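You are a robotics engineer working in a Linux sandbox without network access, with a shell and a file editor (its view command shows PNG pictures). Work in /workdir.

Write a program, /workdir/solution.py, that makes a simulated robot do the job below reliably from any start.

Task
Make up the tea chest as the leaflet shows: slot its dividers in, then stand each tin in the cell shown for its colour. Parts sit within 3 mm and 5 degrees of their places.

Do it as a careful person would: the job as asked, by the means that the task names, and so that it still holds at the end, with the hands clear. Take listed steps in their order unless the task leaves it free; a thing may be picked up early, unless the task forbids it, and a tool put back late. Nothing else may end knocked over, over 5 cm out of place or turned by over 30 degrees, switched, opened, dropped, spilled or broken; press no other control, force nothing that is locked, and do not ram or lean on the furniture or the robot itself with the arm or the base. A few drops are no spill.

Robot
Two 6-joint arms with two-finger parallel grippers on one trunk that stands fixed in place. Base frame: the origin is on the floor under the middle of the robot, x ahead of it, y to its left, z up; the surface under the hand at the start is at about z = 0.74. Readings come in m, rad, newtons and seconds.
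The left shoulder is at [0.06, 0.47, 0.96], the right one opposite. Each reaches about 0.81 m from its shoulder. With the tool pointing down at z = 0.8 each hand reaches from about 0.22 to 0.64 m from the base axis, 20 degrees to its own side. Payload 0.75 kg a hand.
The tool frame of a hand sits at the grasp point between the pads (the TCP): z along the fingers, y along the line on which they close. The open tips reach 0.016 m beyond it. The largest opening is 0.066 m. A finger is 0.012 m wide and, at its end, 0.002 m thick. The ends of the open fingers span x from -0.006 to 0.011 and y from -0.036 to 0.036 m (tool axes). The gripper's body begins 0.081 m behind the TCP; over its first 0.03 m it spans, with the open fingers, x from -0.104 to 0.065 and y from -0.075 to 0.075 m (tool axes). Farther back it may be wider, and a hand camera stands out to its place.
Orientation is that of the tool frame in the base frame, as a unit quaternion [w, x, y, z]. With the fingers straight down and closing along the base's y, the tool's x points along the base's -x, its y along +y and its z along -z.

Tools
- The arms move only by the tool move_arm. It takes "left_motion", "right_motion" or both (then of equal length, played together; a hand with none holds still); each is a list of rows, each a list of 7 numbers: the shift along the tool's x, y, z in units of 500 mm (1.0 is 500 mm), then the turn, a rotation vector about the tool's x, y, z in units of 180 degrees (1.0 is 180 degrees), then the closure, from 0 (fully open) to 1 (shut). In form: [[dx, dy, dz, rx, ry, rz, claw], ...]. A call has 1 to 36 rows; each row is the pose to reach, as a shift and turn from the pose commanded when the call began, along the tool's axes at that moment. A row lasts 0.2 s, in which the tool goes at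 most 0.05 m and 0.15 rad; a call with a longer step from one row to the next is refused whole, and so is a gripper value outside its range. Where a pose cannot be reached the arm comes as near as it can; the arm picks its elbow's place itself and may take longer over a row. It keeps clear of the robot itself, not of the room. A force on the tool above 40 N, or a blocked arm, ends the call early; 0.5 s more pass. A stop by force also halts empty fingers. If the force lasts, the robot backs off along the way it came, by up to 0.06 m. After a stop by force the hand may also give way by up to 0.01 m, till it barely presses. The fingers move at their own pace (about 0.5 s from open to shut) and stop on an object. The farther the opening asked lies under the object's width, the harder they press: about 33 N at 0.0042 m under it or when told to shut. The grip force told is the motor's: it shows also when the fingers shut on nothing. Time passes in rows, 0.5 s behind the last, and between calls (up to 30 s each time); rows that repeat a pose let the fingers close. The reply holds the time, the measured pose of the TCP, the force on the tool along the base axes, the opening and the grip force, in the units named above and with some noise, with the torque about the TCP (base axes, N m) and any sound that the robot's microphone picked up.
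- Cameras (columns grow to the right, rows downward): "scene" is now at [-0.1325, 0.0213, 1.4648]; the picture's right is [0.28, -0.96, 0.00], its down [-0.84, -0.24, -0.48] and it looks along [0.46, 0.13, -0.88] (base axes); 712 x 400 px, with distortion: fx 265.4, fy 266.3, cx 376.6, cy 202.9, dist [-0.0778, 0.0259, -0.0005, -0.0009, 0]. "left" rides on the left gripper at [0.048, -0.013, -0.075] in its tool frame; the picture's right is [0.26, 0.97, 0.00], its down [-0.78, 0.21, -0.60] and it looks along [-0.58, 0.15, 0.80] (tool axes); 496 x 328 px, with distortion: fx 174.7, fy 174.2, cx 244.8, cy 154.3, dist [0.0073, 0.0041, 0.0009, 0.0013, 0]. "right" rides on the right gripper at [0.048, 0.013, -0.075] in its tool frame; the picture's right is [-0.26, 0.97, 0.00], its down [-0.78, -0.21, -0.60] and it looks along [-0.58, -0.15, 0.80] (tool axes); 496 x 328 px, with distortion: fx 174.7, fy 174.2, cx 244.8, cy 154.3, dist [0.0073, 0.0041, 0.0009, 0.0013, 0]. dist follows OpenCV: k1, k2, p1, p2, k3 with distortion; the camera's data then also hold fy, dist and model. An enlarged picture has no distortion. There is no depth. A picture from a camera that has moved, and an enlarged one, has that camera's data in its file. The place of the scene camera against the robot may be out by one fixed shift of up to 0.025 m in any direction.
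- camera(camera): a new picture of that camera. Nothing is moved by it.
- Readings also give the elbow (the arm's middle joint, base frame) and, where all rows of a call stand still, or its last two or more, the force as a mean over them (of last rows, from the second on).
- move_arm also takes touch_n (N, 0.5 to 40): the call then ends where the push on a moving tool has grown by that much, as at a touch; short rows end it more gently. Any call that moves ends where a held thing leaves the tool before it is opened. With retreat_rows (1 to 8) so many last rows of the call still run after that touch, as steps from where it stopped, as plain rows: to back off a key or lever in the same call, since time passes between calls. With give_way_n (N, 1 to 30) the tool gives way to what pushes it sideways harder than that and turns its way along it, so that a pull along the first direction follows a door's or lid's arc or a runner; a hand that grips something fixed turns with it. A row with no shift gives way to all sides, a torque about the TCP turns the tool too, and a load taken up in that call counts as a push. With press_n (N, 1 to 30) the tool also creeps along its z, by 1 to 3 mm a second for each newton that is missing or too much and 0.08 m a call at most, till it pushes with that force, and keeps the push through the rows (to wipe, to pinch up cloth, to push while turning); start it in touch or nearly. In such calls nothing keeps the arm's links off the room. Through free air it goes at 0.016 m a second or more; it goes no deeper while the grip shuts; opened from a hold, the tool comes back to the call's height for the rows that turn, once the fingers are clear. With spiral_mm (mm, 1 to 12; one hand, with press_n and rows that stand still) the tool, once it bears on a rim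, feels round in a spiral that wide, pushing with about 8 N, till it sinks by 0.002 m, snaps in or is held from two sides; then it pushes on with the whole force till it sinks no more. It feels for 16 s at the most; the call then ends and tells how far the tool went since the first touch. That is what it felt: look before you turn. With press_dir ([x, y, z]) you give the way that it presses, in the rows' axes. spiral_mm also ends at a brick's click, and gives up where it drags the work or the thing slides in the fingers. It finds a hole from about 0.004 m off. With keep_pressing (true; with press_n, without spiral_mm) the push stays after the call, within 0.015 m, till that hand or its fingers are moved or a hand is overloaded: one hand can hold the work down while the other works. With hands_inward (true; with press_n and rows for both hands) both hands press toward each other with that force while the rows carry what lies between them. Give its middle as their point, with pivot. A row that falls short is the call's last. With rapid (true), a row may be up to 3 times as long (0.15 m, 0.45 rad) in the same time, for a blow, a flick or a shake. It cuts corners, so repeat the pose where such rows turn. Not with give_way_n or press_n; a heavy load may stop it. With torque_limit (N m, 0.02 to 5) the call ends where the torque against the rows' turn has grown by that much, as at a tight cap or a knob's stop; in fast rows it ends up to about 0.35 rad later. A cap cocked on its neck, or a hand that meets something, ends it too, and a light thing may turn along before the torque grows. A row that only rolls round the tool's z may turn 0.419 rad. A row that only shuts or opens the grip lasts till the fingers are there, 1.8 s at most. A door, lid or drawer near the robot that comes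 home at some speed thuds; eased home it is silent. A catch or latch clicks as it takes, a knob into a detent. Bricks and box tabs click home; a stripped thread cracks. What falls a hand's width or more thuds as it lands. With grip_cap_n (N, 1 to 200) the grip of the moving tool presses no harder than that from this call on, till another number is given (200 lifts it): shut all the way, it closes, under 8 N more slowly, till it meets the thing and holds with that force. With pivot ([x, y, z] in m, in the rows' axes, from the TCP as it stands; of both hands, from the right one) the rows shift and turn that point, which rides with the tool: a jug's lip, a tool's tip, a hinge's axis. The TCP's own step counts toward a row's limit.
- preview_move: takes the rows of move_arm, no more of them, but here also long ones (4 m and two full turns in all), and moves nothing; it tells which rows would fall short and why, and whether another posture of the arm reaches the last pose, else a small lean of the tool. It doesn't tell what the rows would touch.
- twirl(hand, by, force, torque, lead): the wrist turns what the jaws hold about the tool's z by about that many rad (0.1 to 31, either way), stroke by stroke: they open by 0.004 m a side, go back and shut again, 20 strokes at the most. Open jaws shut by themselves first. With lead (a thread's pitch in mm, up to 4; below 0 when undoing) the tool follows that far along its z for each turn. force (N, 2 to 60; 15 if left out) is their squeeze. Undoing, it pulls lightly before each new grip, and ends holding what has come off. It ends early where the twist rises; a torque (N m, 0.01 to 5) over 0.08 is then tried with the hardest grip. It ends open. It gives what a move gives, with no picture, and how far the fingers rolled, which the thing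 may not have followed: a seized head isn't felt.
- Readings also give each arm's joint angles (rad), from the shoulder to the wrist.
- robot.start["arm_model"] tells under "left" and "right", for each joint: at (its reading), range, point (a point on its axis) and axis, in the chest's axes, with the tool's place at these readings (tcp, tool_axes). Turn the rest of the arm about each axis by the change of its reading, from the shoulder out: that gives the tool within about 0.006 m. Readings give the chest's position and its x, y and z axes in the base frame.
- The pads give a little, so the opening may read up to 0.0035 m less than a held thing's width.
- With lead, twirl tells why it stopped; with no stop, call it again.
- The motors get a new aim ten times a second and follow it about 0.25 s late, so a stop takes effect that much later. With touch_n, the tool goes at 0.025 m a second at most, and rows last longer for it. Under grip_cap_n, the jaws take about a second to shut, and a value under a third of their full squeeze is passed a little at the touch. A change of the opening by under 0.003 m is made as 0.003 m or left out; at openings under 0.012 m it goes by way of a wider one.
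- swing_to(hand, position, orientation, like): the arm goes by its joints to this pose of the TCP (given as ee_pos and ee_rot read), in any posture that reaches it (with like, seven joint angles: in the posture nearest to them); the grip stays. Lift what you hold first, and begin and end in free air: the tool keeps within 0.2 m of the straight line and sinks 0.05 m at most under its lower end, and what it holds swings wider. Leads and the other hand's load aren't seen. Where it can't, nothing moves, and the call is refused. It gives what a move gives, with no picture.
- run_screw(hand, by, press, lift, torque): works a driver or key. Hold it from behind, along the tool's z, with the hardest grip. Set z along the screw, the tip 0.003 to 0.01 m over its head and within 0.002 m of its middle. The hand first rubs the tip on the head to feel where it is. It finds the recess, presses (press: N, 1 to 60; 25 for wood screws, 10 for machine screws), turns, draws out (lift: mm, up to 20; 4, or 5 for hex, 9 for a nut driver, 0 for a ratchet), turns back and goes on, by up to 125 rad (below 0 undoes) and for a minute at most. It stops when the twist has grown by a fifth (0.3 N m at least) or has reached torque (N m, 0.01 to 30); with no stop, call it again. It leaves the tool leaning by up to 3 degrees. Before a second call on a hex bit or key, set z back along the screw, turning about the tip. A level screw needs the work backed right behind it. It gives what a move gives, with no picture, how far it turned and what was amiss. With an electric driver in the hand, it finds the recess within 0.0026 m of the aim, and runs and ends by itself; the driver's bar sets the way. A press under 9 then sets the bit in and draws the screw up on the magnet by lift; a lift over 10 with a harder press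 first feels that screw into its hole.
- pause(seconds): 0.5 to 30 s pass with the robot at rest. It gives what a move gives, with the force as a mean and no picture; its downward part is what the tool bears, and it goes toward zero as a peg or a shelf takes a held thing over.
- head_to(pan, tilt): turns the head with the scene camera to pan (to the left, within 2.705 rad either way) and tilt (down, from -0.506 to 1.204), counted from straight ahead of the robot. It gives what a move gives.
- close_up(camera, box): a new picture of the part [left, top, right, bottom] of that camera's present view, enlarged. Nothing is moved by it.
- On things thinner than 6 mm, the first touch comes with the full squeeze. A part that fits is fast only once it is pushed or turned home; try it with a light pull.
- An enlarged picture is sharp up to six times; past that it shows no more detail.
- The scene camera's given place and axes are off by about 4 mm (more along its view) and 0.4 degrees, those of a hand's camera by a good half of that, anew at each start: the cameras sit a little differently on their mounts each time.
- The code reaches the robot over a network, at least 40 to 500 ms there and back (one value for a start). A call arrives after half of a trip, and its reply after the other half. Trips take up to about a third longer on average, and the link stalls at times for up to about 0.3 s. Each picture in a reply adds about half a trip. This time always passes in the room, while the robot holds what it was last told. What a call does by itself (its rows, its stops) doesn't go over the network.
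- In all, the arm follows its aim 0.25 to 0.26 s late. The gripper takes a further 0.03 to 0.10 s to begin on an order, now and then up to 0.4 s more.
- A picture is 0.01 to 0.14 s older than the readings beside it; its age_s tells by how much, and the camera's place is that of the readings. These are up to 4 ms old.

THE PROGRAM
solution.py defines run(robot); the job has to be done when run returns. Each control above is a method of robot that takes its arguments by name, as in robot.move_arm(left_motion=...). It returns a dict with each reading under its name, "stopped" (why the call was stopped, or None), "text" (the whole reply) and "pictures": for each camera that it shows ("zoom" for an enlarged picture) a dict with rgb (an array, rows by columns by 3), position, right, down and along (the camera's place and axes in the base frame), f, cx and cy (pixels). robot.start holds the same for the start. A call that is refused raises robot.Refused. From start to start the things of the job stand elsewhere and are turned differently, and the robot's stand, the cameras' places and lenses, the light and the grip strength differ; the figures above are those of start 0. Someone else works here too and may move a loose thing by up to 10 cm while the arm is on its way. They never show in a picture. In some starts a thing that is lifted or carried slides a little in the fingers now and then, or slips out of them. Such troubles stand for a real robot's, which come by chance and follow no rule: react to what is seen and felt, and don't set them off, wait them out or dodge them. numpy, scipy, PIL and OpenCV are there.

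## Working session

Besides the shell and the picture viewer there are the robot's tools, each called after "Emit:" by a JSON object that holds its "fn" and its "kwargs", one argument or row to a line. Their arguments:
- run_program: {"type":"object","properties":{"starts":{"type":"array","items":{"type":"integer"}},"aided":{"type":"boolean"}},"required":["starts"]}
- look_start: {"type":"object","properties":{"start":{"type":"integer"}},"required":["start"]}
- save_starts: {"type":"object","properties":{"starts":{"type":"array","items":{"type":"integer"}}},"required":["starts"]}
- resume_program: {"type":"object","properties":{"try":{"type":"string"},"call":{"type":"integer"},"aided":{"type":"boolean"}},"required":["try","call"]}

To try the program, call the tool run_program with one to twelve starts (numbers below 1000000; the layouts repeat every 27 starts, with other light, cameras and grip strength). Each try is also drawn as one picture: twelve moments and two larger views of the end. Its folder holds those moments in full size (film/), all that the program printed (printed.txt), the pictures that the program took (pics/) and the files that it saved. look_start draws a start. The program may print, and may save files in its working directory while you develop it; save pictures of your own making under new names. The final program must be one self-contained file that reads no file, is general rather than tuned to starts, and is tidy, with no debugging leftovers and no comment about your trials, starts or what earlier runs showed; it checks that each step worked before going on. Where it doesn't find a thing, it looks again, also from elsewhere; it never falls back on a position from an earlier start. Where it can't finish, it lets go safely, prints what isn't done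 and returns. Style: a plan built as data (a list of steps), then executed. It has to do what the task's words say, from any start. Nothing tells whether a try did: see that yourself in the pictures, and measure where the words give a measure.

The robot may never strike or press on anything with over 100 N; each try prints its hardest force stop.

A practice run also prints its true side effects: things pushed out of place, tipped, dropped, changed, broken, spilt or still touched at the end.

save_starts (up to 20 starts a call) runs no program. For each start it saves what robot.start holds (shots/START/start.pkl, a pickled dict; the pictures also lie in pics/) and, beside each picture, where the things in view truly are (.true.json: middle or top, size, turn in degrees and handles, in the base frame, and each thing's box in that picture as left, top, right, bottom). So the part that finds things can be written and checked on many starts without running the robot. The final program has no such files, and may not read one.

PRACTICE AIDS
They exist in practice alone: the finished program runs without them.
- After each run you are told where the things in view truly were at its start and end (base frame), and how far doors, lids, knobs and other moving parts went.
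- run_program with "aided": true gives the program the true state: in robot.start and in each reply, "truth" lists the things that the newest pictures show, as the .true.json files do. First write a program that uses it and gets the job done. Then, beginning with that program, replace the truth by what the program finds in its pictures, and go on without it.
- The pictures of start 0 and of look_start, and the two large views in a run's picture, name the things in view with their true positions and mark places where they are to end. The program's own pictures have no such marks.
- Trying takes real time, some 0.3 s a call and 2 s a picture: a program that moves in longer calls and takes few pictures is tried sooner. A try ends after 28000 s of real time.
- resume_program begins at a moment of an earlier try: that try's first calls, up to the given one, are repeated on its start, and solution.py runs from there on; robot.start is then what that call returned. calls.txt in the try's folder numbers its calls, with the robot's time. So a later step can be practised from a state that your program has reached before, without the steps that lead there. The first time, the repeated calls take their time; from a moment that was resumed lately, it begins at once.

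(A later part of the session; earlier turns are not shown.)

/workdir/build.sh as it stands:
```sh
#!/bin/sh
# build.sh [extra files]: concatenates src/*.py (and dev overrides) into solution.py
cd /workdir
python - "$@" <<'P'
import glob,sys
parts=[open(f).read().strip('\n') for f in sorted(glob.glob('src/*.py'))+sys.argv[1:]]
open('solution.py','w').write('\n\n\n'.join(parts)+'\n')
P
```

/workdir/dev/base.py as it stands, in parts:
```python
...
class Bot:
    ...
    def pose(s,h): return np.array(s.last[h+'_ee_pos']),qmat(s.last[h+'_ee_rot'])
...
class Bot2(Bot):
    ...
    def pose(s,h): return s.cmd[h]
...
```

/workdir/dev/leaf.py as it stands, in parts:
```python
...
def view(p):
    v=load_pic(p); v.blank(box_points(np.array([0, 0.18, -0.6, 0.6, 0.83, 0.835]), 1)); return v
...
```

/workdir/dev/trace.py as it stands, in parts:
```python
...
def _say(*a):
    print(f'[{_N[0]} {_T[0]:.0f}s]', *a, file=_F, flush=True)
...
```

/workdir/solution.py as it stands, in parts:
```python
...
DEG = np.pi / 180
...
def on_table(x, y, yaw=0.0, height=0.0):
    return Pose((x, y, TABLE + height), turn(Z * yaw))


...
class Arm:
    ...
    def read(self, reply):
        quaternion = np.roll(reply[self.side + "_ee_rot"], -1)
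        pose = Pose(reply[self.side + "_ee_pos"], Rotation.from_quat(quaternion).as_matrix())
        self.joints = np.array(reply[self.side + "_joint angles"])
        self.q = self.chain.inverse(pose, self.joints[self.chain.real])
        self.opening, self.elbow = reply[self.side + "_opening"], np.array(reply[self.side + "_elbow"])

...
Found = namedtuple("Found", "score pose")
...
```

```bash
cd /workdir && cat src/h_job.py src/i_steps.py
```

```text
# ---------------------------------------------------------------- the work of the hands

class Job(Lookout):
    """The things that can be done on the table."""

    # ------------------------------------------------------------ taking and carrying

    def bring(self, arm, pose):
        """Carries the held part to above a pose."""
        self.go(arm, arm.within_reach(carried(SHAPES[arm.held], pose) @ arm.hold.inv()))

    def hover(self, shape, leg):
        """Brings the open hand to where it is to close in from."""
        arm, goal = leg.arm, leg.source @ leg.hold.inv()
        lowest = max(TABLE + CARRY, leg.source(shape.hull)[:, 2].max() + 0.025)
        rise = max(0.055, lowest - goal(hand_points(WIDEST))[:, 2].min())
        arm.claw = 0.0
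        self.go(arm, arm.within_reach(goal.shifted(leg.back * rise / leg.back[2])))

    def close_on(self, name, part, leg):
        """Brings the fingers round a part and shuts them."""
        arm, shape, goal = leg.arm, SHAPES[name], part @ leg.hold.inv()
        arm.follow(goal.shifted(leg.back * 0.02), goal.shifted(leg.back * 0.006), pace=0.005)
        arm.follow(goal, pace=0.003, free=leg.back[2] == 1)
        if np.linalg.norm(arm.tool.p - goal.p) > 0.007:
            raise Trouble(f"the fingers did not get round the {name}")
        arm.grip(0.0)
        arm.held, arm.width, arm.source = name, span(shape, leg.hold), part
        arm.hold = leg.hold if shape is CHEST else squared(shape, arm.tool.inv() @ part)
        arm.check_grip()

    def grasp(self, name, leg, hands=()):
        """Closes in on a part, looking at it twice on the way, and grips it."""
        arm, shape = leg.arm, SHAPES[name]
        self.loose[name] = Body(shape, leg.source)
        view, blur = arm.look(), anywhere(arm.tool.p, 1.2 * MM, 0.3 * DEG)
        if name in self.racked():
            self.sight_stand(view, blur)
        goal = self.sight_loose(view, name, blur, 0.2, hands) @ leg.hold.inv()
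        proud = min(((leg.source(shape.hull) - goal(PAD)) @ leg.back).max(), 0.028)
        arm.grip(leg.opening)
        arm.follow(*[goal.shifted(leg.back * gap) for gap in (0.045, proud + 0.012)], pace=0.008)
        self.close_on(name, self.sight_loose(arm.look(), name, blur / 2, 0.2, hands), leg)
        del self.loose[name]

    def take(self, name, leg):
        """Grips a part, and lifts it unless it only has to be set right."""
        self.misses[name] += 1
        self.hover(SHAPES[name], leg)
        self.grasp(name, leg)
        self.misses[name] = 0
        if not self.under_way(leg.arm):
            self.lift(leg.arm)

    def coax(self, name, leg):
        """Sets the shut fingertips on a part that no hand can get round, and draws it a little way."""
        arm = leg.arm
        self.hover(SHAPES[name], leg)
        start = self.sight_loose(arm.look(), name, anywhere(arm.tool.p, 1.2 * MM, 0.3 * DEG), 0.2) @ leg.hold.inv()
        end = start.shifted(leg.target.p - leg.source.p)
        del self.loose[name]
        arm.grip(leg.opening)
        arm.follow(start.shifted(leg.back * 0.012), pace=0.006)
        arm.follow(start, start.shifted(-Z * 0.005), end.shifted(-Z * 0.005), end.shifted(Z * 0.01),
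                   pace=0.002, free=False)
        arm.rise(CARRY)

    def hand_over(self, giver, offer, leg):
        """Passes the held part to the other hand in the air."""
        name, taker = giver.held, leg.arm
        giver.rise(max(MEETING[2] - giver.tool.p[2], 0.01))
        giver.travel(offer @ giver.hold.inv())
        self.check_hold(giver)
        leg = leg._replace(source=giver.tool @ giver.hold @ offer.inv() @ leg.source)
        goal, taker.claw = leg.source @ leg.hold.inv(), 0.0
        taker.travel(goal.shifted(leg.back * 0.12))
        taker.follow(goal.shifted(leg.back * 0.065))
        try:
            self.grasp(name, leg, [giver.hand])
        finally:
            self.loose.pop(name, None)
            spare = giver if taker.held else taker
            spare.held = None
            spare.grip(WIDEST if spare is taker else giver.width + HANDLING[SHAPES[name]].play)
            spare.back_off(0.08)
        giver.park()
        self.check_hold(taker)

    def under_way(self, arm):
        return begun(SHAPES[arm.held], (self.chest @ self.places[arm.held]).inv() @ arm.tool @ arm.hold)

    def lift(self, arm):
        """Lifts the part a little to try the hold, and then to where it passes over everything."""
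        name, taken, source = arm.held, arm.hold, arm.source
        arm.rise(0.02, pace=0.004, free=False)
        self.check_hold(arm)
        part, slid = arm.tool @ arm.hold, np.linalg.norm(arm.hold.inv()(PAD) - taken.inv()(PAD))
        if slid > 0.012 or source.tilt < 3 * DEG and (slid > 0.006 or taken.gap(arm.hold)[1] > 7 * DEG):
            self.release_at(arm, part.shifted(Z * (source.p - part.p)))
            raise Trouble(f"the {name} slid in the fingers")
        arm.rise(carried(SHAPES[name], part).p[2] - part.p[2])

    def let_go(self, arm):
        arm.grip(arm.width + HANDLING[SHAPES[arm.held]].play)
        arm.held = None
        arm.rise(0.025, pace=0.005, free=False)
        arm.rise(0.03)

    def release_at(self, arm, pose):
        """Lowers the held part till it stands at a pose, and leaves it there."""
        arm.follow(pose.shifted(-Z * MM) @ arm.hold.inv(), pace=0.002, free=False)
        self.loose[arm.held] = Body(SHAPES[arm.held], pose)
        self.let_go(arm)

    def set_down(self, arm, spot):
        self.bring(arm, spot)
        self.check_hold(arm)
        arm.follow(spot.shifted(Z * 0.014) @ arm.hold.inv())
        self.release_at(arm, spot)

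    def put_aside(self, arm):
        """Stands the held part on a clear spot of the table or, where its hold forbids that, lays it back."""
        shape, obstacles = SHAPES[arm.held], self.everything()
        waist = np.linspace(-X, X, 12) * shape.hull[:, 0].max() + Z * 0.025
        for spot in free_spots([arm], arm.tool.p, obstacles, count=12):
            spins = [spin for spin in ALL_ROUND if clearance(spun(spot, spin)(waist), obstacles) > 0.012]
            pose = stance(arm, shape, spot, arm.hold, obstacles, margin=0.5, spins=spins)[1]
            if pose:
                return self.set_down(arm, pose)
        if arm.source(shape.hull)[:, 2].min() > TABLE + CARRY:
            raise Trouble(f"there is no room to put the {arm.held} down")
        self.set_down(arm, arm.source)

    def chest_leg(self):
        """The way to draw the chest to where the places still empty can be reached, if that is needed."""
        tasks = []
        for name in self.missing():
            hands = [arm for arm in self.arms if name not in self.racked() or
                     hardship([arm], SHAPES[name], Pose(), [self.loose[name].pose])[0] < 4]
            tasks.append((hands or self.arms, SHAPES[name], self.places[name]))
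        if all(hardship(*task, [self.chest])[0] < (7 if isinstance(task[1], Tin) else 4) for task in tasks):
            return None
        return chest_shift(self.arms, self.chest, tasks, self.inside(self.chest), self.others())

    def shift_chest(self):
        """Takes the chest by a wall and draws it within reach; tells whether it did."""
        self.survey()
        leg = self.chest_leg()
        if not leg:
            return False
        arm = leg.arm
        self.hover(CHEST, leg)
        doubt = np.vstack([anywhere(arm.tool.p, 1.2 * MM, 0.3 * DEG), along_table(self.chest.p, MM, 0.3 * DEG)])
        chest = self.sight_chest(arm.look(), self.chest, doubt).pose
        arm.grip(leg.opening)
        try:
            self.close_on("chest", chest, leg)
            arm.follow(leg.target @ self.chest.inv() @ arm.tool, pace=0.004, free=False)
            self.chest = leg.target
        finally:
            arm.held, arm.width = "chest", WALL
            self.let_go(arm)
        self.survey()
        if self.chest.gap(leg.target)[0] > 0.015:
            raise Trouble("the chest did not come along")
        return True

    def fetch(self, name):
        """Picks a part up, by way of a stop on the table where no arm reaches both it and its place."""
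        for attempt in range(4):
            self.survey()
            self.locate(name)
            if name in self.fitted:
                return None
            shape, source = self.loose[name]
            free = [arm for arm in self.arms if not arm.held]
            errand = (free, shape, source, self.chest @ self.places[name], self.everything(name))
            leg = Leg(np.inf)
            if source.tilt < 8 * DEG:
                leg = first_leg(*errand)
                if attempt == 0 and leg.cost > 14 and self.shift_chest():
                    continue
            if not leg.arm:
                leg = rescue_leg(*errand)
            if not leg.arm:
                leg = coaxing_leg(free, shape, source, self.everything(name))
                if not leg.arm:
                    break
                self.coax(name, leg)
                continue
            self.take(name, leg)
            if leg.target.p[2] > TABLE + FLOOR / 2:
                return leg.arm
            self.set_down(leg.arm, leg.target)
        raise Trouble(f"no arm has a clear way to bring the {name} to its place")

    # ------------------------------------------------------------ putting in

    def post_watcher(self, arm, place):
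        """Brings the free hand to where its camera sees the side of the part that is to go in there."""
        watcher, point = self.partner(arm), place.p + Z * 0.04
        hand, obstacles = hand_points(WIDEST), self.everything()
        busy = cKDTree(np.vstack([(pose @ arm.hold.inv())(hand) for pose in (place, carried(SHAPES[arm.held], place))]))
        toward, options = np.sign(point[1] - watcher.chain.shoulder[1]), []
        for heading, slant, distance in product(np.arange(30, 151, 15) * DEG, (62 * DEG, 52 * DEG), (0.28, 0.34, 0.42)):
            pose = watcher.facing(point, toward * heading, slant, distance)
            cost, points = watcher.strain(pose), pose(hand)
            if np.isfinite(cost) and clearance(points, obstacles, 0.03) > 0.025 and busy.query(points)[0].min() > 0.06:
                edge_on = abs(hand_axes(toward * heading)[:, 0] @ place.R[:, 0])
                options.append((cost + 5 * edge_on ** 2 + 10 * distance - 3 * slant, pose))
        if options:
            watcher.claw = 0.0
            watcher.travel(min(options, key=lambda option: option[0])[1])

    def press_home(self, arm, home):
        """Pushes the part straight down from where it is; tells whether it got to its seat."""
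        for share in (0.3, 0.4, 0.6, 1.0):
            goal = Pose(arm.tool.p + Z * share * (home.p[2] - MM - arm.tool.p[2]), home.R)
            arm.follow(goal, pace=0.003, free=False)
            if arm.tool.p[2] - goal.p[2] > 0.0045:
                return False
        return True

    def slot(self, arm, place):
        """Lowers one end of the divider into its groove, then the other, and pushes it home."""
        length, end = SHAPES[arm.held].length, np.sign(arm.hold.inv()(PAD)[0])
        corner, rise = X * end * length / 2, np.sqrt(length * 0.6 * MM)
        aside, askew, push, swept, stuck = np.zeros(3), 0.0, 2.3 * MM, False, 0

        def tool(depth, gap, tilt=rise / length):
            """The near corner that deep in its groove, that far from the groove's back, the far one raised."""
            shift = X * end * (0.5 * MM - gap - max(depth, 0) * tilt) + Z * (BOARD_H - depth)
            return seat @ Pose().turned(Y * end * tilt + Z * askew, corner).shifted(shift) @ arm.hold.inv()

        self.post_watcher(arm, self.chest @ place)
        for number in range(18):
            seat = self.observe(arm, place, loose=number == 0)
            near, far = (seat.inv() @ arm.tool @ arm.hold)([corner, -corner])
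            near_depth, far_depth = BOARD_H - near[2], BOARD_H - far[2]
            if min(near_depth, far_depth) > BOARD_H - 2 * MM:
                return
            if stuck > 3:
                break
            if near_depth < -0.025:
                arm.follow(tool(-0.015, 1.5 * MM))
            elif stuck % 2 and min(near_depth, far_depth) < 0.016:
                arm.rise(max(near_depth, far_depth) + 0.014, pace=0.003, free=False)
                aside, askew, push, swept, stuck = np.zeros(3), 0.0, 2.3 * MM, False, stuck + 1
            elif near_depth < 1.8 * MM or abs(near[1]) > 1.3 * MM and near_depth < 0.008:
                if near_depth > -0.003:
                    aside[:2] -= 0.6 * (near - corner + X * end * MM)[:2]
                    arm.follow(tool(-0.012, 1.5 * MM), pace=0.004, free=False)
                for depth, free in ((-0.003, True), (0.004, False)):
                    arm.follow(tool(depth, 1.5 * MM).shifted(seat.R @ aside), pace=0.002, free=free)
            elif far_depth < 1.8 * MM:
                on_rim, steep = far_depth > -MM, near_depth - far_depth > 1.6 * rise
                if on_rim and abs(far[0]) < length / 2 + 0.8 * MM and not swept and not steep:
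                    for share in (0.7, 1.6):
                        askew = share * end * np.copysign(max(abs(far[1]), MM), far[1]) / length
                        arm.follow(tool(rise + 0.0045, -push), pace=0.001, free=False)
                    askew, swept = askew / 4, True
                    continue
                if on_rim:
                    push, swept = min(push + 0.7 * MM, 4.5 * MM), False
                    arm.follow(tool(0.0055, 0), pace=0.003, free=False)
                arm.follow(tool(0.005, -push), tool(rise + 0.0045, -push), pace=0.001, free=False)
            else:
                askew = 0.0
                arm.follow(tool(0.7 * max(near_depth, far_depth) + 0.3 * min(near_depth, far_depth), 0.5 * MM, 0),
                           pace=0.002, free=False)
                stuck += not self.press_home(arm, tool(BOARD_H, 0.5 * MM, 0))
        raise Trouble(f"the {arm.held} does not go in")

    def lower(self, arm, place):
        """Lowers the tin into its cell; where it meets an edge, lifts it, looks and tries a little aside."""
        def tool(height):
            return seat.shifted(Z * height + aside) @ arm.hold.inv()

        for aside in np.array([(0, 0, 0), (0, 0, 0), (1, 1, 0), (-1, -1, 0), (1, -1, 0), (-1, 1, 0), (0, 0, 0)]) * MM:
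            seat = self.observe(arm, place, loose=True)
            height = (seat.inv() @ arm.tool @ arm.hold).p[2]
            if height < 0.008:
                return self.centre(arm, seat)
            arm.follow(tool(np.clip(height, BOARD_H + 0.011, BOARD_H + 0.03)), tool(BOARD_H + 0.011), pace=0.007)
            arm.follow(tool(BOARD_H + 0.004), pace=0.003)
            arm.follow(tool(BOARD_H - 0.007), pace=0.002, free=False)
            if arm.tool.p[2] - tool(BOARD_H - 0.007).p[2] > 0.0035 or not self.press_home(arm, tool(0.005)):
                arm.rise(tool(BOARD_H + 0.015).p[2] - arm.tool.p[2], pace=0.005, free=False)
                if self.partner(arm).resting:
                    self.post_watcher(arm, seat)
        raise Trouble(f"the {arm.held} does not go in")

    def centre(self, arm, seat):
        """Stands the tin on the floor of its cell, again and again till it is in the middle."""
        aside = np.zeros(3)
        for near_enough in np.linspace(0.7, 1.4, 8) * MM:
            for height in (0.005, -0.5 * MM):
                arm.follow(seat.shifted(aside + Z * height) @ arm.hold.inv(), pace=0.002, free=False)
            miss = ((arm.tool @ arm.hold)(Tin.centre) - seat(Tin.centre)) * [1, 1, 0]
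            if np.linalg.norm(miss) < near_enough:
                return
            aside = 0.8 * aside - 0.5 * miss

    def confirm(self, arm, name):
        """Checks with the hand's camera that the part sits in its place."""
        arm.grip(WIDEST)
        view, part = arm.look(), Body(SHAPES[name], self.chest @ self.places[name])
        chest = self.sight_chest(view, self.chest, anywhere(arm.tool.p, 1.5 * MM, 0.3 * DEG), [part]).pose
        if not seated(part.shape, self.sight_placed(view, name, chest), slack=MM):
            raise Trouble(f"the {name} is not seated")
        self.fitted[name] = Body(part.shape, self.places[name])

    def line_up(self, arm, place):
        """Brings the held part to above its place, by way of the other hand if need be; gives the arm and the pose."""
        name, shape, obstacles = arm.held, SHAPES[arm.held], self.everything()
        for _ in range(4):
            target = stance(arm, shape, place, arm.hold, obstacles, margin=0.2)[1]
            if target:
                self.bring(arm, target)
                fell = name not in DIVIDERS and arm.source.tilt > 3 * DEG
                if not fell or right_way_round([arm.look()], arm.tool @ arm.hold, []) > -0.15:
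                    return arm, target
                arm.hold, arm.source = end_for_end(shape, arm.hold), end_for_end(shape, arm.source)
            offer, leg = meeting(arm, self.partner(arm), shape, arm.hold, place, obstacles)
            if not leg.arm or leg.arm.held:
                break
            self.hand_over(arm, offer, leg)
            arm = leg.arm
        self.put_aside(arm)
        raise Trouble(f"the {name} cannot go in as it was held")

    def put_in(self, name):
        """Brings a part into its place in the chest and checks that it sits there."""
        arm = next((arm for arm in self.arms if arm.held == name), None) or self.fetch(name)
        if name in self.fitted:
            return
        place = self.chest @ self.places[name]
        if self.under_way(arm):
            spin = (place.inv() @ arm.tool @ arm.hold).yaw
            target = spun(place, np.pi * round(spin / np.pi) if name in DIVIDERS else spin)
        else:
            arm, target = self.line_up(arm, place)
        (self.slot if name in DIVIDERS else self.lower)(arm, self.chest.inv() @ target)
        self.let_go(arm)
        self.confirm(arm, name)

    # ------------------------------------------------------------ when something has gone wrong

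    def lift_hands(self):
        """Raises the hands over everything, without a part that is down in its place already."""
        for arm in self.arms:
            if not arm.resting:
                with suppress(Trouble):
                    arm.check_grip()
                if arm.held and self.under_way(arm) and (arm.tool @ arm.hold).p[2] < TABLE + FLOOR + 0.006:
                    self.let_go(arm)
                if not arm.held and arm.claw == 1:
                    arm.grip(min(arm.opening + 0.012, WIDEST))
                arm.rise(max(0.002, TABLE + CARRY + TIN_H - arm.tool.p[2]), pace=0.006, free=False)

    def recover(self):
        """Gets the hands clear and, if one still holds a part, looks at the table afresh."""
        self.lift_hands()
        if any(arm.held for arm in self.arms):
            self.survey()

    def stand_down(self):
        """Leaves both hands empty and out of the way."""
        self.recover()
        for arm in self.arms:
            if arm.held:
                self.put_aside(arm)
            arm.park()
# ---------------------------------------------------------------- the plan

# Where a step is needed, the steps after it have to wait for it.
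Step = namedtuple("Step", "title action arguments needed")
TRIES, ROUNDS = 5, 3

PREPARATION = [Step("find the chest", Job.take_bearings, (), True),
               Step("read the leaflet", Job.read_leaflet, (), True),
               Step("find the dividers and the tins", Job.survey, (), True),
               Step("bring the chest within reach", Job.shift_chest, (), False)]
STAND_DOWN = Step("take the hands away", Job.stand_down, (), False)


def slotting(job):
    """The leaflet's steps for the dividers that are not in yet, the long one first."""
    return [Step(f"slot in the {name}", Job.put_in, (name,), SHAPES[name] is LONG)
            for name in DIVIDERS if name not in job.fitted]


def filling(job):
    """The leaflet's steps for the tins that are not in yet, those with the cells hardest to reach first."""
    tins = [name for name in TIN_NAMES if name not in job.fitted]
    if set(tins) <= set(job.places):
        tins.sort(key=lambda name: -hardship(job.arms, SHAPES[name], job.places[name], [job.chest])[0])
    return [Step(f"stand the {name} in its cell", Job.put_in, (name,), False) for name in tins]


STAGES = [(slotting, Step("look the dividers over", Job.inspect, (DIVIDERS,), False)),
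          (filling, Step("look the tins over", Job.inspect, (TIN_NAMES,), False))]


def attempt(job, step):
    """Does a step, trying it again after trouble; tells whether it worked."""
    for number in range(TRIES):
        try:
            if number:
                job.recover()
            step.action(job, *step.arguments)
            return True
        except (Trouble, job.robot.Refused) as trouble:
            job.reasons[step.title] = str(trouble)
    if step is not STAND_DOWN:
        attempt(job, STAND_DOWN)
    return False


def carry_out(job, steps):
    """Does the steps in turn, up to a needed one that fails; gives the steps that are left."""
    for number, step in enumerate(steps):
        if not attempt(job, step) and step.needed:
            return steps[number:]
    return []


def run(robot):
    """Makes up the tea chest, and prints what could not be done."""
    job = Job(robot)
    left = carry_out(job, PREPARATION)
    for steps, check in STAGES:
        for _ in range(ROUNDS):
            if steps(job) and not left:
                carry_out(job, steps(job) + [check])
        left += steps(job)
    if not attempt(job, STAND_DOWN):
        left.append(STAND_DOWN)
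    for step in left:
        print(f"Not done: {step.title} ({job.reasons.get(step.title, 'it has to wait for an earlier step')}).")
```

```bash
cd /workdir && cat dev/trace.py dev/divonly.py dev/sum.sh dev/final.py; awk 'length>120' src/*.py | wc -l; cat src/d_arm.py
```

```text
import pickle as _pk, traceback as _tb, os as _os, time as _time
np.set_printoptions(precision=2, suppress=True, linewidth=200)
_LOG = []; _F = None; _N = [0]; _T = [0, 0]; _MOVES = []; _TR = [[]]
def _say(*a):
    print(f'[{_N[0]} {_T[0]:.0f}s]', *a, file=_F, flush=True)
class _Proxy:
    def __init__(s, r): s.r = r; s.start = r.start; s.Refused = r.Refused
    def __getattr__(s, n):
        def f(**k):
            _N[0] += 1
            r = getattr(s.r, n)(**k); _T[0] = r.get('time_s', _T[0])
            _LOG.append((n, k, {a: b for a, b in r.items() if a != 'pictures'}))
            if r.get('truth'): _TR[0] = r['truth']
            if r.get('stopped'): _say('STOPPED', n, r['stopped'])
            if 'sound' in r.get('text', '').lower() or 'heard' in r.get('text', '').lower(): _say('SOUND', [l for l in r['text'].split('\n') if 'sound' in l.lower() or 'heard' in l.lower()])
            return r
        return f
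def _overlay(v, movers, others):
    sc = 2
    im = (255 * (cv2.resize(v.rgb, None, fx=sc, fy=sc, interpolation=cv2.INTER_CUBIC) / 255) ** .8).astype(np.uint8)
    cs, _ = cv2.findContours(cv2.resize(v.clear, None, fx=sc, fy=sc, interpolation=cv2.INTER_NEAREST), cv2.RETR_LIST, cv2.CHAIN_APPROX_NONE)
    cv2.drawContours(im, cs, -1, (255, 0, 255), 1)
    for u in visible_edges(v, movers, others, 3.0)[1]:
        cv2.circle(im, (int(((u[0] + .5) * sc - .5) * 8), int(((u[1] + .5) * sc - .5) * 8)), 6, (0, 255, 0), -1, cv2.LINE_AA, 3)
    return im
_NAMES = {id(v): k for k, v in dict(TINS, chest=CHEST, stand=STAND, long=LONG, short=SHORT, plate=PLATE.shape, leaflet=LEAFLET).items()}
_run0 = Fitter.run
def _frun(s, *a, **k):
    f = _run0(s, *a, **k); p = s.movers[0].pose; sh = s.movers[0].shape
    nm = _NAMES[id(sh)]
    _T[1] += 1
    for i, (v, fr) in enumerate(s.views):
        m = s.move(f.amounts @ fr); cv2.imwrite(f'fit_{_T[1]:03d}_{i}.jpg', _overlay(v, moved(s.movers, m), s.others + moved(s.riders, m))[..., ::-1], [1, 85])
    _nm = lambda bs: [(_NAMES[id(b.shape)], b.pose.p, b.pose.R) for b in bs if id(b.shape) in _NAMES]
    _pk.dump(dict(views=[dict(png=cv2.imencode('.png', v.rgb)[1], clear=cv2.imencode('.png', v.clear)[1], p=v.pose.p, R=v.pose.R, f=v.f, c=v.c, dist=v.dist, fr=fr) for v, fr in s.views],
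                  movers=_nm(s.movers), others=_nm(s.others), riders=_nm(s.riders), freedoms=s.freedoms, k=k), open(f'fit_{_T[1]:03d}.pkl', 'wb'))
    _say(f'  fit{_T[1]} {nm} v{len(s.views)} sc {f.score:.2f} n {f.count} d', (f.move(p.p) - p.p) @ p.R * 1e3, turn_vector(f.move.R) @ p.R / DEG)
    return f
Fitter.run = _frun
_play0 = Arm.play
def _play(s, path, free=True):
    q0, l0 = s.q.copy(), (s.sag.copy(), s.friction.copy())
    _play0(s, path, free)
    _MOVES.append((s.side, q0, np.array(path), s.aim.copy(), s.q.copy(), free, s.held, l0))
    g = s.chain.forward(path[-1] + s.offsets)[0]; t = s.tool
    _say(f'    {s.side[0]} n{len(path)} {"free" if free else "cont"} err', (t.p - g.p) * 1e3, turn_vector(t.R @ g.R.T) / DEG, 'dq', np.round((s.q - path[-1]) * 1e3, 1), 'z %.1f op %.1f' % ((t.p[2] - TABLE) * 1e3, s.opening * 1e3))
Arm.play = _play
def _wrap(cls, n):
    f0 = getattr(cls, n)
    def f(s, *a, **k):
        _say(n.upper(), *[x if isinstance(x, str) else getattr(x, 'side', '') if not isinstance(x, Leg) else f'{x.arm.side} cost {x.cost:.1f} lean {np.degrees(np.arccos(min(1,-x.hold.R[2,2]))):.0f} grip {x.hold.inv()(PAD)*1e3} back {x.back}' for x in a])
        try: r = f0(s, *a, **k)
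        except Trouble as e:
            if not hasattr(e, 'said'): _say('TROUBLE', e); e.said = 1
            raise
        if n == 'take_bearings': _say('offsets', [a.offsets * 1e3 for a in s.arms], 'mounts', [(a.mount.p - MOUNTS[a.side].p) * 1e3 for a in s.arms], 'chest', s.chest.p * 1e3, s.chest.yaw / DEG, 'mend', (s.mend(s.chest.p) - s.chest.p) * 1e3, turn_vector(s.mend.R) / DEG)
        if n in ('observe', 'check_hold'):
            h = a[0].hold; _say('hold: pad in part', h.inv()(PAD) * 1e3, 'lat', round(h(h.inv()(PAD) * [1, 0, 1])[1] * 1e3, 2), 'roll,yaw', h.R[[2, 0], 1] / DEG, 'lean', round(np.arctan2(h.R[0, 2], -h.R[2, 2]) / DEG, 2))
            for t in _TR[0]:
                me = (a[0].tool @ h)(SHAPES[a[0].held].centre)
                if a[0].held.split()[-2] in t['name'] and np.linalg.norm(me - t['centre']) < .025:
                    c = [u for u in _TR[0] if 'chest' in u['name']]
                    rel = ((r @ a[1].inv()).inv()(me) - on_table(*c[0]['centre'][:2], c[0]['yaw'] * DEG).inv()(t['centre'])) * 1e3 if c and n == 'observe' else None
                    _say('   TRUE', t['centre'], t['yaw'], t['tilt'], 'mine', me * 1e3, 'rel', rel)
        if n == 'survey':
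            tr = {t['name'].replace(' tea', ''): t for t in _TR[0]}; tr.update({w: t for t in _TR[0] for w in ('stand', 'chest', 'leaflet') if w in t['name']})
            _say('   errs', {k.split()[0]: (int(round(1e3 * np.hypot(*(p.p[:2] - tr[k]['centre'][:2])))), *([int(tr[k]['tilt'])] if tr[k]['tilt'] > 4 and k != 'leaflet' else [])) for k, p in [('chest', s.chest)] + [(k, b.pose) for k, b in s.loose.items()] if k in tr})
            _say('   mine chest', s.chest.p * 1e3, round(s.chest.yaw / DEG, 1), {k: (b.pose.p * 1e3).round().astype(int).tolist() for k, b in s.loose.items()})
        if n == 'centre': _say('centred', (a[1].inv()((a[0].tool @ a[0].hold)(Tin.centre)) - Tin.centre) * 1e3)
        if n == 'examine':
            b = s.loose[a[0]]; _say('found', b.pose(b.shape.centre) * 1e3, 'tilt', round(b.pose.tilt / DEG), 'axis', b.pose.R[:, 2], [(t['centre'], t['tilt']) for t in _TR[0] if a[0].split()[-2] in t['name'] and (t['tilt'] > 3 or 'tin' in t['name'])])
        if n == 'inspect': _say('fitted', len(s.fitted))
        if n == 'observe' and a[0].held in DIVIDERS:
            pl = r; P = a[0].tool @ a[0].hold
            if P.R[:, 0] @ pl.R[:, 0] < 0: pl = spun(pl, np.pi)
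            c = X * np.sign(a[0].hold.inv()(PAD)[0]) * SHAPES[a[0].held].length / 2; e = (pl.inv() @ P)([c, -c])
            f = lambda v: 'gap %.1f lat %.1f depth %.1f' % ((abs(c[0]) + .0005 - abs(v[0])) * 1e3, v[1] * 1e3, (BOARD_H - v[2]) * 1e3)
            _say('ENDS near', f(e[0]), '| far', f(e[1]))
        if n == 'reconcile': _say('miss', round(r, 2))
        return r
    setattr(cls, n, f)
for _n in 'take_bearings read_leaflet reconcile survey locate search examine review centre lift take coax hand_over close_on check_hold observe press_home slot lower set_down put_aside release_at confirm let_go recover shift_chest put_in inspect stand_down post_watcher'.split():
    if hasattr(Job, _n): _wrap(Job, _n)
_re = lambda st: st._replace(action=getattr(Job, st.action.__name__))
PREPARATION = [_re(st) for st in PREPARATION]; STAGES = [(a, _re(b)) for a, b in STAGES]; STAND_DOWN = _re(STAND_DOWN)
_scan0 = Survey.scan
def _scan(s, name, *a, **k):
    f = _scan0(s, name, *a, **k); _say('    scan', name, round(float(f.score), 2), (f.pose.p[:2] * 1e3).round(), round(f.pose.yaw / DEG)); return f
Survey.scan = _scan
_real_run = run
def run(robot):
    global _F
    _F = open('trace.txt', 'w'); t0 = _time.time()
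    try: _real_run(_Proxy(robot))
    except Exception:
        _say(_tb.format_exc()); print(_tb.format_exc()[-300:])
    finally:
        _say('END real', round(_time.time() - t0)); _pk.dump((_LOG, _MOVES), open('log2.pkl', 'wb'))
STAGES = STAGES[:1]
ROUNDS = 1
TRIES = 2
_run_div = run
def run(robot):
    _run_div(robot)
    raise SystemExit(1)
#!/bin/sh
# dev/sum.sh RUNPREFIX : troubles of each try
for d in /workdir/runs/$1*; do echo "== $(basename $d) $(tail -1 $d/trace.txt)"; grep -E "TROUBLE|STOPPED|SOUND|Error|REFUSED" $d/trace.txt | cut -c1-170; done
import sys,glob,pickle,numpy as np
np.set_printoptions(precision=1,suppress=True,linewidth=200)
cells=dict(zip('green yellow red cream blue black orange purple'.split(),[np.array([x,y])*53 for y in(.5,-.5) for x in(-1.5,-.5,.5,1.5)]))
allo=[]
for f in sorted(glob.glob('/workdir/runs/%s_*/log2.pkl'%sys.argv[1])):
    log,_=pickle.load(open(f,'rb')); tr=[r['truth'] for n,k,r in log if r.get('truth') and sum('tin' in t['name'] for t in r['truth'])>=8 and any('chest' in t['name'] for t in r['truth'])]
    if not tr: continue
    tr=tr[-1]; ch=[t for t in tr if 'chest' in t['name']][0]
    P=[(cells[t['name'].split()[0]],np.array(t['centre'][:2])*1e3,t) for t in tr if 'tea tin' in t['name']]
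    D=[t for t in tr if t['name'].endswith('divider')]
    a=np.radians(ch['yaw']); c=np.array(ch['centre'][:2])*1e3
    R=np.array([[np.cos(a),-np.sin(a)],[np.sin(a),np.cos(a)]])
    o=np.array([R.T@(p-c)-n for n,p,t in P]); d=np.hypot(*o.T)
    print(f.split('/')[-2],d,'z',sorted({t['centre'][2] for *_,t in P}),'div z',sorted({t['centre'][2] for t in D}),'tilt',max(t['tilt'] for t in D+[t for *_,t in P]))
    allo+=[x for x in o if np.hypot(*x)<8]
allo=np.array(allo); print(len(allo),'mean',allo.mean(0),'rms',np.sqrt((allo**2).mean(0)),'pct',np.percentile(np.hypot(*allo.T),[50,90,99]))
0
# ---------------------------------------------------------------- arms

class Chain:
    """The six joints of one arm."""

    def __init__(self, model, trunk):
        self.real = real = [i for i, axis in enumerate(model["axis"]) if np.linalg.norm(axis) > 0.5]
        self.home, self.limits = np.array(model["at"])[real], np.array(model["range"])[real]
        self.points = trunk(np.array(model["point"])[real])
        self.axes = unit(np.array(model["axis"])[real]) @ trunk.R.T
        self.tool = trunk @ Pose(model["tcp"], Rotation.from_matrix(np.transpose(model["tool_axes"])).as_matrix())
        self.shoulder = self.points[1]
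        self.wrist = self.tool.inv()(self.points[4])

    def forward(self, q):
        """The tool's pose and its Jacobian."""
        R, t = np.eye(3), np.zeros(3)
        points, axes = np.empty((6, 3)), np.empty((6, 3))
        for i in range(6):
            points[i], axes[i] = R @ self.points[i] + t, R @ self.axes[i]
            step = turn(axes[i] * (q[i] - self.home[i]))
            R, t = step @ R, step @ (t - points[i]) + points[i]
        tool = Pose(t, R) @ self.tool
        return tool, np.vstack([np.cross(axes, tool.p - points).T, axes.T])

    def inverse(self, goal, near=None):
        """Joint angles for a pose, found from those given or from the start's posture."""
        q = self.guess(goal) if near is None else np.array(near, float)
        for _ in range(25):
            tool, jacobian = self.forward(q)
            miss = np.r_[goal.p - tool.p, turn_vector(goal.R @ tool.R.T)]
            if np.abs(miss).max() < 2e-6:
                break
            step = np.linalg.solve(jacobian.T @ jacobian + 1e-7 * np.eye(6), jacobian.T @ miss)
            q += step * min(1.0, 0.4 / np.abs(step).max())
        if near is None:
            q[5] = wrap(q[5])
        return q

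    def guess(self, goal):
        q = self.home.copy()
        here, there = self.points[4] - self.shoulder, goal(self.wrist) - self.shoulder
        q[0] += wrap(np.arctan2(there[1], there[0]) - np.arctan2(here[1], here[0])) * self.axes[0, 2]
        rest = self.forward(q)[0].R.T @ goal.R
        q[5] += np.arctan2(rest[1, 0] - rest[0, 1], rest[0, 0] + rest[1, 1]) * (self.axes[5] @ self.tool.R[:, 2])
        return q

    def stretch(self, goal):
        return np.linalg.norm(goal(self.wrist) - self.shoulder)


def finger_outline(opening):
    """Points on the fingertips' outline as their own camera sees it, and points just inside them."""
    edge, inner = [], []
    for side in (-1, 1):
        tip, root = finger_sections(opening, side)[:2]
        for a, b, count in ((tip[3], root[3], 14), (tip[0], root[0], 14), (tip[0], tip[2], 3)):
            points = np.linspace(a, b, count + 2)[1:-1]
            edge.append(np.stack([points, points + MM * unit(b - a)], 1))
            inner += [(tip.mean(0) + root.mean(0)) / 2] * count
    return np.vstack(edge), np.array(inner)


MOUNTS = {"left": Pose((0.0477, -0.0127, -0.0747), turn((-0.54377, -0.41822, 1.26341))),
          "right": Pose((0.0477, 0.0127, -0.0747), turn((-0.44843, -0.58231, 1.75917)))}
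EASY_REACH, FULL_REACH = 0.592, 0.602

# How far a joint's command has to lead it, in rad: a fixed part, and a part per metre of the tool's lever on it.
SAG = np.array([[0, 3, -5, 0, 0, 0], [0, 45, 17, 40, 35, 0]]) * 0.001
FRICTION = np.array([[5, 2.5, 6, 3, 2, 5.5], [0, 22, 10, 0, 0, 0]]) * 0.001


def reach_cost(stretch):
    return (np.maximum(stretch - 0.5, 0) / 0.06) ** 2 + (np.maximum(stretch - 0.56, 0) / 0.018) ** 2


class Arm:
    """One arm with its hand and camera. Poses are true ones: the readings' errors are taken out."""

    def __init__(self, robot, side):
        self.robot, self.side = robot, side
        trunk = Pose(robot.start["chest position"], np.transpose(robot.start["chest axes"]))
        self.chain = Chain(robot.start["arm_model"][side], trunk)
        self.rest = Pose(self.chain.shoulder + [0.19, np.copysign(0.08, self.chain.shoulder[1]), 0.12], hand_axes(0))
        self.mount, self.offsets = MOUNTS[side], np.zeros(6)
        self.aim, self.adrift, self.resting = self.chain.home, True, False
        self.sag, self.friction = SAG[0], FRICTION[0]
        self.claw, self.bias, self.last_view = 0.0, None, None
        self.held, self.hold, self.width, self.source = None, None, None, None
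        self.read(robot.start)

    @property
    def tool(self):
        return self.chain.forward(self.q + self.offsets)[0]

    @property
    def hand(self):
        return Body(hand_shape(self.opening), self.tool)

    def read(self, reply):
        quaternion = np.roll(reply[self.side + "_ee_rot"], -1)
        pose = Pose(reply[self.side + "_ee_pos"], Rotation.from_quat(quaternion).as_matrix())
        self.joints = np.array(reply[self.side + "_joint angles"])
        self.q = self.chain.inverse(pose, self.joints[self.chain.real])
        self.opening, self.elbow = reply[self.side + "_opening"], np.array(reply[self.side + "_elbow"])

    def look(self, points=None):
        """A picture from the hand's camera; with points, an enlarged one of them."""
        if points is None:
            view = self.last_view = View(self.robot.camera(camera=self.side)["pictures"][self.side])
        else:
            box = self.last_view.box((self.last_view.pose @ (self.tool @ self.mount).inv())(points))
            view = View(self.robot.close_up(camera=self.side, box=box)["pictures"]["zoom"])
        self.q = self.chain.inverse(view.pose @ MOUNTS[self.side].inv(), self.q)
        view.pose = self.tool @ self.mount
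        view.blank_fingers(self.tool, self.opening, 0.012)
        return view

    def facing(self, point, heading, slant, distance):
        """The pose in which the camera has a point in clear view, slant counted from straight down."""
        R = hand_axes(heading, slant - 17 * DEG)
        return Pose(point - distance * hand_axes(heading, slant)[:, 2] - R @ self.mount.p, R)

    def find_mount(self, view):
        """Works out where the camera sits from the outline of its own fingers."""
        edge, inner = (self.tool(points) for points in finger_outline(self.opening))
        pixels = view.project(edge)
        normal = unit(pixels[:, 1] - pixels[:, 0])[:, ::-1] * [-1, 1]
        normal *= np.sign(((pixels[:, 0] - view.project(inner)) * normal).sum(1))[:, None]
        grey, best = view.smooth.mean(2), np.zeros(3)
        lattice = np.stack(np.meshgrid(*[np.arange(-10, 11)] * 3), -1).reshape(-1, 3) * [1, 1, 2] @ view.pose.R.T
        for step, probe, full in ((0.7 * MM, 1.5, 40), (0.12 * MM, 0.8, 120)):
            shifts = best + lattice * step
            pixels = view.project(edge[:, 0] - shifts[:, None])
            rise = view.sample(pixels + probe * normal, grey) - view.sample(pixels - probe * normal, grey)
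            best = shifts[np.tanh(rise / full).mean(1).argmax()]
        self.mount = self.mount.shifted(best @ self.tool.R)
        view.pose = self.tool @ self.mount

    def strain(self, goal, margin=1.0):
        """How awkward a pose is for the arm; infinite where it is not in reach with that share of a margin."""
        stretch = self.chain.stretch(goal)
        if not 0.2 < stretch < EASY_REACH + 0.008 * (1 - margin):
            return np.inf
        q = self.chain.inverse(goal)
        spare = np.minimum(q - self.chain.limits[:, 0], self.chain.limits[:, 1] - q)
        if (spare < margin * np.array([0.1, 0.04, 0.1, 0.3, 0.1, 0.3])).any() or q[4] < 0.1 + 0.14 * margin:
            return np.inf
        return reach_cost(stretch) + 0.12 * q[5] ** 2 + 0.5 * q[3] ** 2 + 20 * max(0.5 - q[4], 0) ** 2

    def send(self, aims):
        """Commands the joints through these angles, in as few calls as the rows allow."""
        while aims:
            back, rows = self.chain.forward(self.aim)[0].inv(), []
            for aim in aims[:36]:
                step = back @ self.chain.forward(aim)[0]
                if rows and np.linalg.norm(turn_vector(step.R)) > 2.6:
                    break
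                rows.append([*(step.p / 0.5), *(turn_vector(step.R) / np.pi), self.claw])
            reply = self.robot.move_arm(**{self.side + "_motion": np.array(rows).tolist()})
            self.aim, aims, self.resting = aims[len(rows) - 1], aims[len(rows):], False
            self.read(reply)
            if reply["stopped"] or np.abs(self.aim - self.q).max() > 0.15:
                self.aim, self.adrift = self.q, True
                raise Trouble(f"the {self.side} arm was stopped: {reply['stopped']}")

    def play(self, path, free=True):
        """Takes the joints along a path, each commanded ahead by what its friction holds it back."""
        at, mark, lead, aims = self.q, self.q, self.aim - self.q, []
        way = np.zeros(6)
        for q in path:
            moving = np.abs(q - mark) > 0.0012
            way, mark = np.where(moving, np.sign(q - mark), way), np.where(moving, q, mark)
            lever = self.chain.forward(q)[1][2]
            edge = self.sag + SAG[1] * lever + way * np.maximum(self.friction + FRICTION[1] * np.abs(lever), 0)
            wanted = np.where(moving & (np.abs(lead - edge) > 0.004), edge, lead)
            if np.abs(wanted - lead).max() > 0.008 and np.abs(q - at).max() < 0.04:
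                aims.append(at + wanted)
            at, lead = q, wanted
            aims.append(at + lead)
        self.send(aims)
        if free and not self.adrift:
            surprise = np.abs(way) * np.clip(self.aim - self.q - edge, -0.008, 0.008)
            self.sag, self.friction = self.sag + 0.15 * surprise, self.friction + 0.08 * way * surprise

    def follow(self, *goals, pace=0.012, free=True):
        """Moves the tool in straight lines through the goals."""
        here, q, path = self.tool, self.q + self.offsets, []
        for goal in goals:
            if self.chain.stretch(goal) > FULL_REACH:
                raise Trouble(f"the {self.side} arm is too short for the move")
            far, angle = here.gap(goal)
            count = int(max(far / pace, angle / min(4 * pace, 0.1))) + 1
            for k in range(1, count + 1):
                q = self.chain.inverse(here.towards(goal, k / count), q)
                path.append(q - self.offsets)
            here = goal
        self.play(path, free)

    def within_reach(self, pose):
        """The pose, drawn in toward the shoulder where the arm's length ends."""
        out = pose(self.chain.wrist) - self.chain.shoulder
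        return pose.shifted(-unit(out * [1, 1, 0]) * 1.2 * max(np.linalg.norm(out) - FULL_REACH + 0.002, 0))

    def rise(self, by, pace=0.012, free=True):
        self.follow(self.within_reach(self.tool.shifted(Z * by)), pace=pace, free=free)

    def back_off(self, by):
        self.follow(self.within_reach(self.tool @ Pose(-Z * by)), pace=0.006, free=False)

    def route(self, goal):
        """Poses along the straight line to a goal, the hand turning the way that the wrist can."""
        start, first, last = self.tool, self.q + self.offsets, self.chain.inverse(goal)
        count = int(max(start.gap(goal)[0] / 0.035, np.abs(last - first)[[0, 3, 4, 5]].sum() / 0.11)) + 1
        way = [Pose(start.p + share * (goal.p - start.p), self.chain.forward(first + share * (last - first))[0].R)
               for share in np.arange(1, count) / count]
        return [self.within_reach(pose) for pose in way] + [goal]

    def travel(self, goal):
        self.follow(*self.route(goal), pace=0.04)

    def grip(self, opening):
        self.claw = 1 - opening / WIDEST
        self.send([self.aim] * 2)

    def check_grip(self):
        """Trouble, and an empty hand, unless the fingers stand as far apart as the held part is thick."""
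        if self.held and not max(self.width - 0.005, 0.0015) < self.opening < self.width + 0.0015:
            name, self.held = self.held, None
            raise Trouble(f"the {name} is not in the fingers")

    def park(self):
        """Takes the arm out of the way, keeping what it holds level and low."""
        if self.resting:
            return
        goal = self.rest
        if self.held:
            out = self.tool(self.chain.wrist) - self.chain.shoulder
            goal = self.tool.turned(Z * -np.arctan2(out[1], out[0]), self.chain.shoulder)
            goal = goal.shifted(X * (0.3 - np.linalg.norm(out[:2])))
        self.travel(goal)
        if self.adrift:
            self.pin(goal)
        self.resting = not self.held

    def pin(self, pose):
        """A swing by the joints to a pose close by, after which it is known again what is commanded."""
        quaternion = np.roll(Rotation.from_matrix(pose.R).as_quat(), 1)
        self.read(self.robot.swing_to(hand=self.side, position=pose.p.tolist(), orientation=quaternion.tolist(),
                                      like=self.joints.tolist()))
        self.aim, self.adrift = self.chain.inverse(pose, self.q), False
```

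```bash
cd /workdir && cat > dev/sabotage.py <<'E'
_cnt = Counter()
def _sab(n, limit):
    f0 = getattr(Survey, n)
    def f(s, *a, **k):
        r = f0(s, *a, **k)
        if s.view.pose.p[2] > 1.3 and _cnt[n] < limit:
            _cnt[n] += 1
            _say('SABOTAGE', n, 'true', r.pose.p * 1e3, r.pose.yaw / DEG)
            return Found(0.1, on_table(0.5, 0.5 if r.pose.p[1] < 0.2 else -0.5, r.pose.yaw + 1))
        return r
    setattr(Survey, n, f)
_sab('chest', 1); _sab('leaflet', 1); _sab('stand', 1)
STAGES = []
_run_sab = run
def run(robot):
    _run_sab(robot)
    raise SystemExit(1)
E
./build.sh dev/trace.py dev/sabotage.py && python -c "import ast;ast.parse(open('solution.py').read())"
```

```text
(no output)
```

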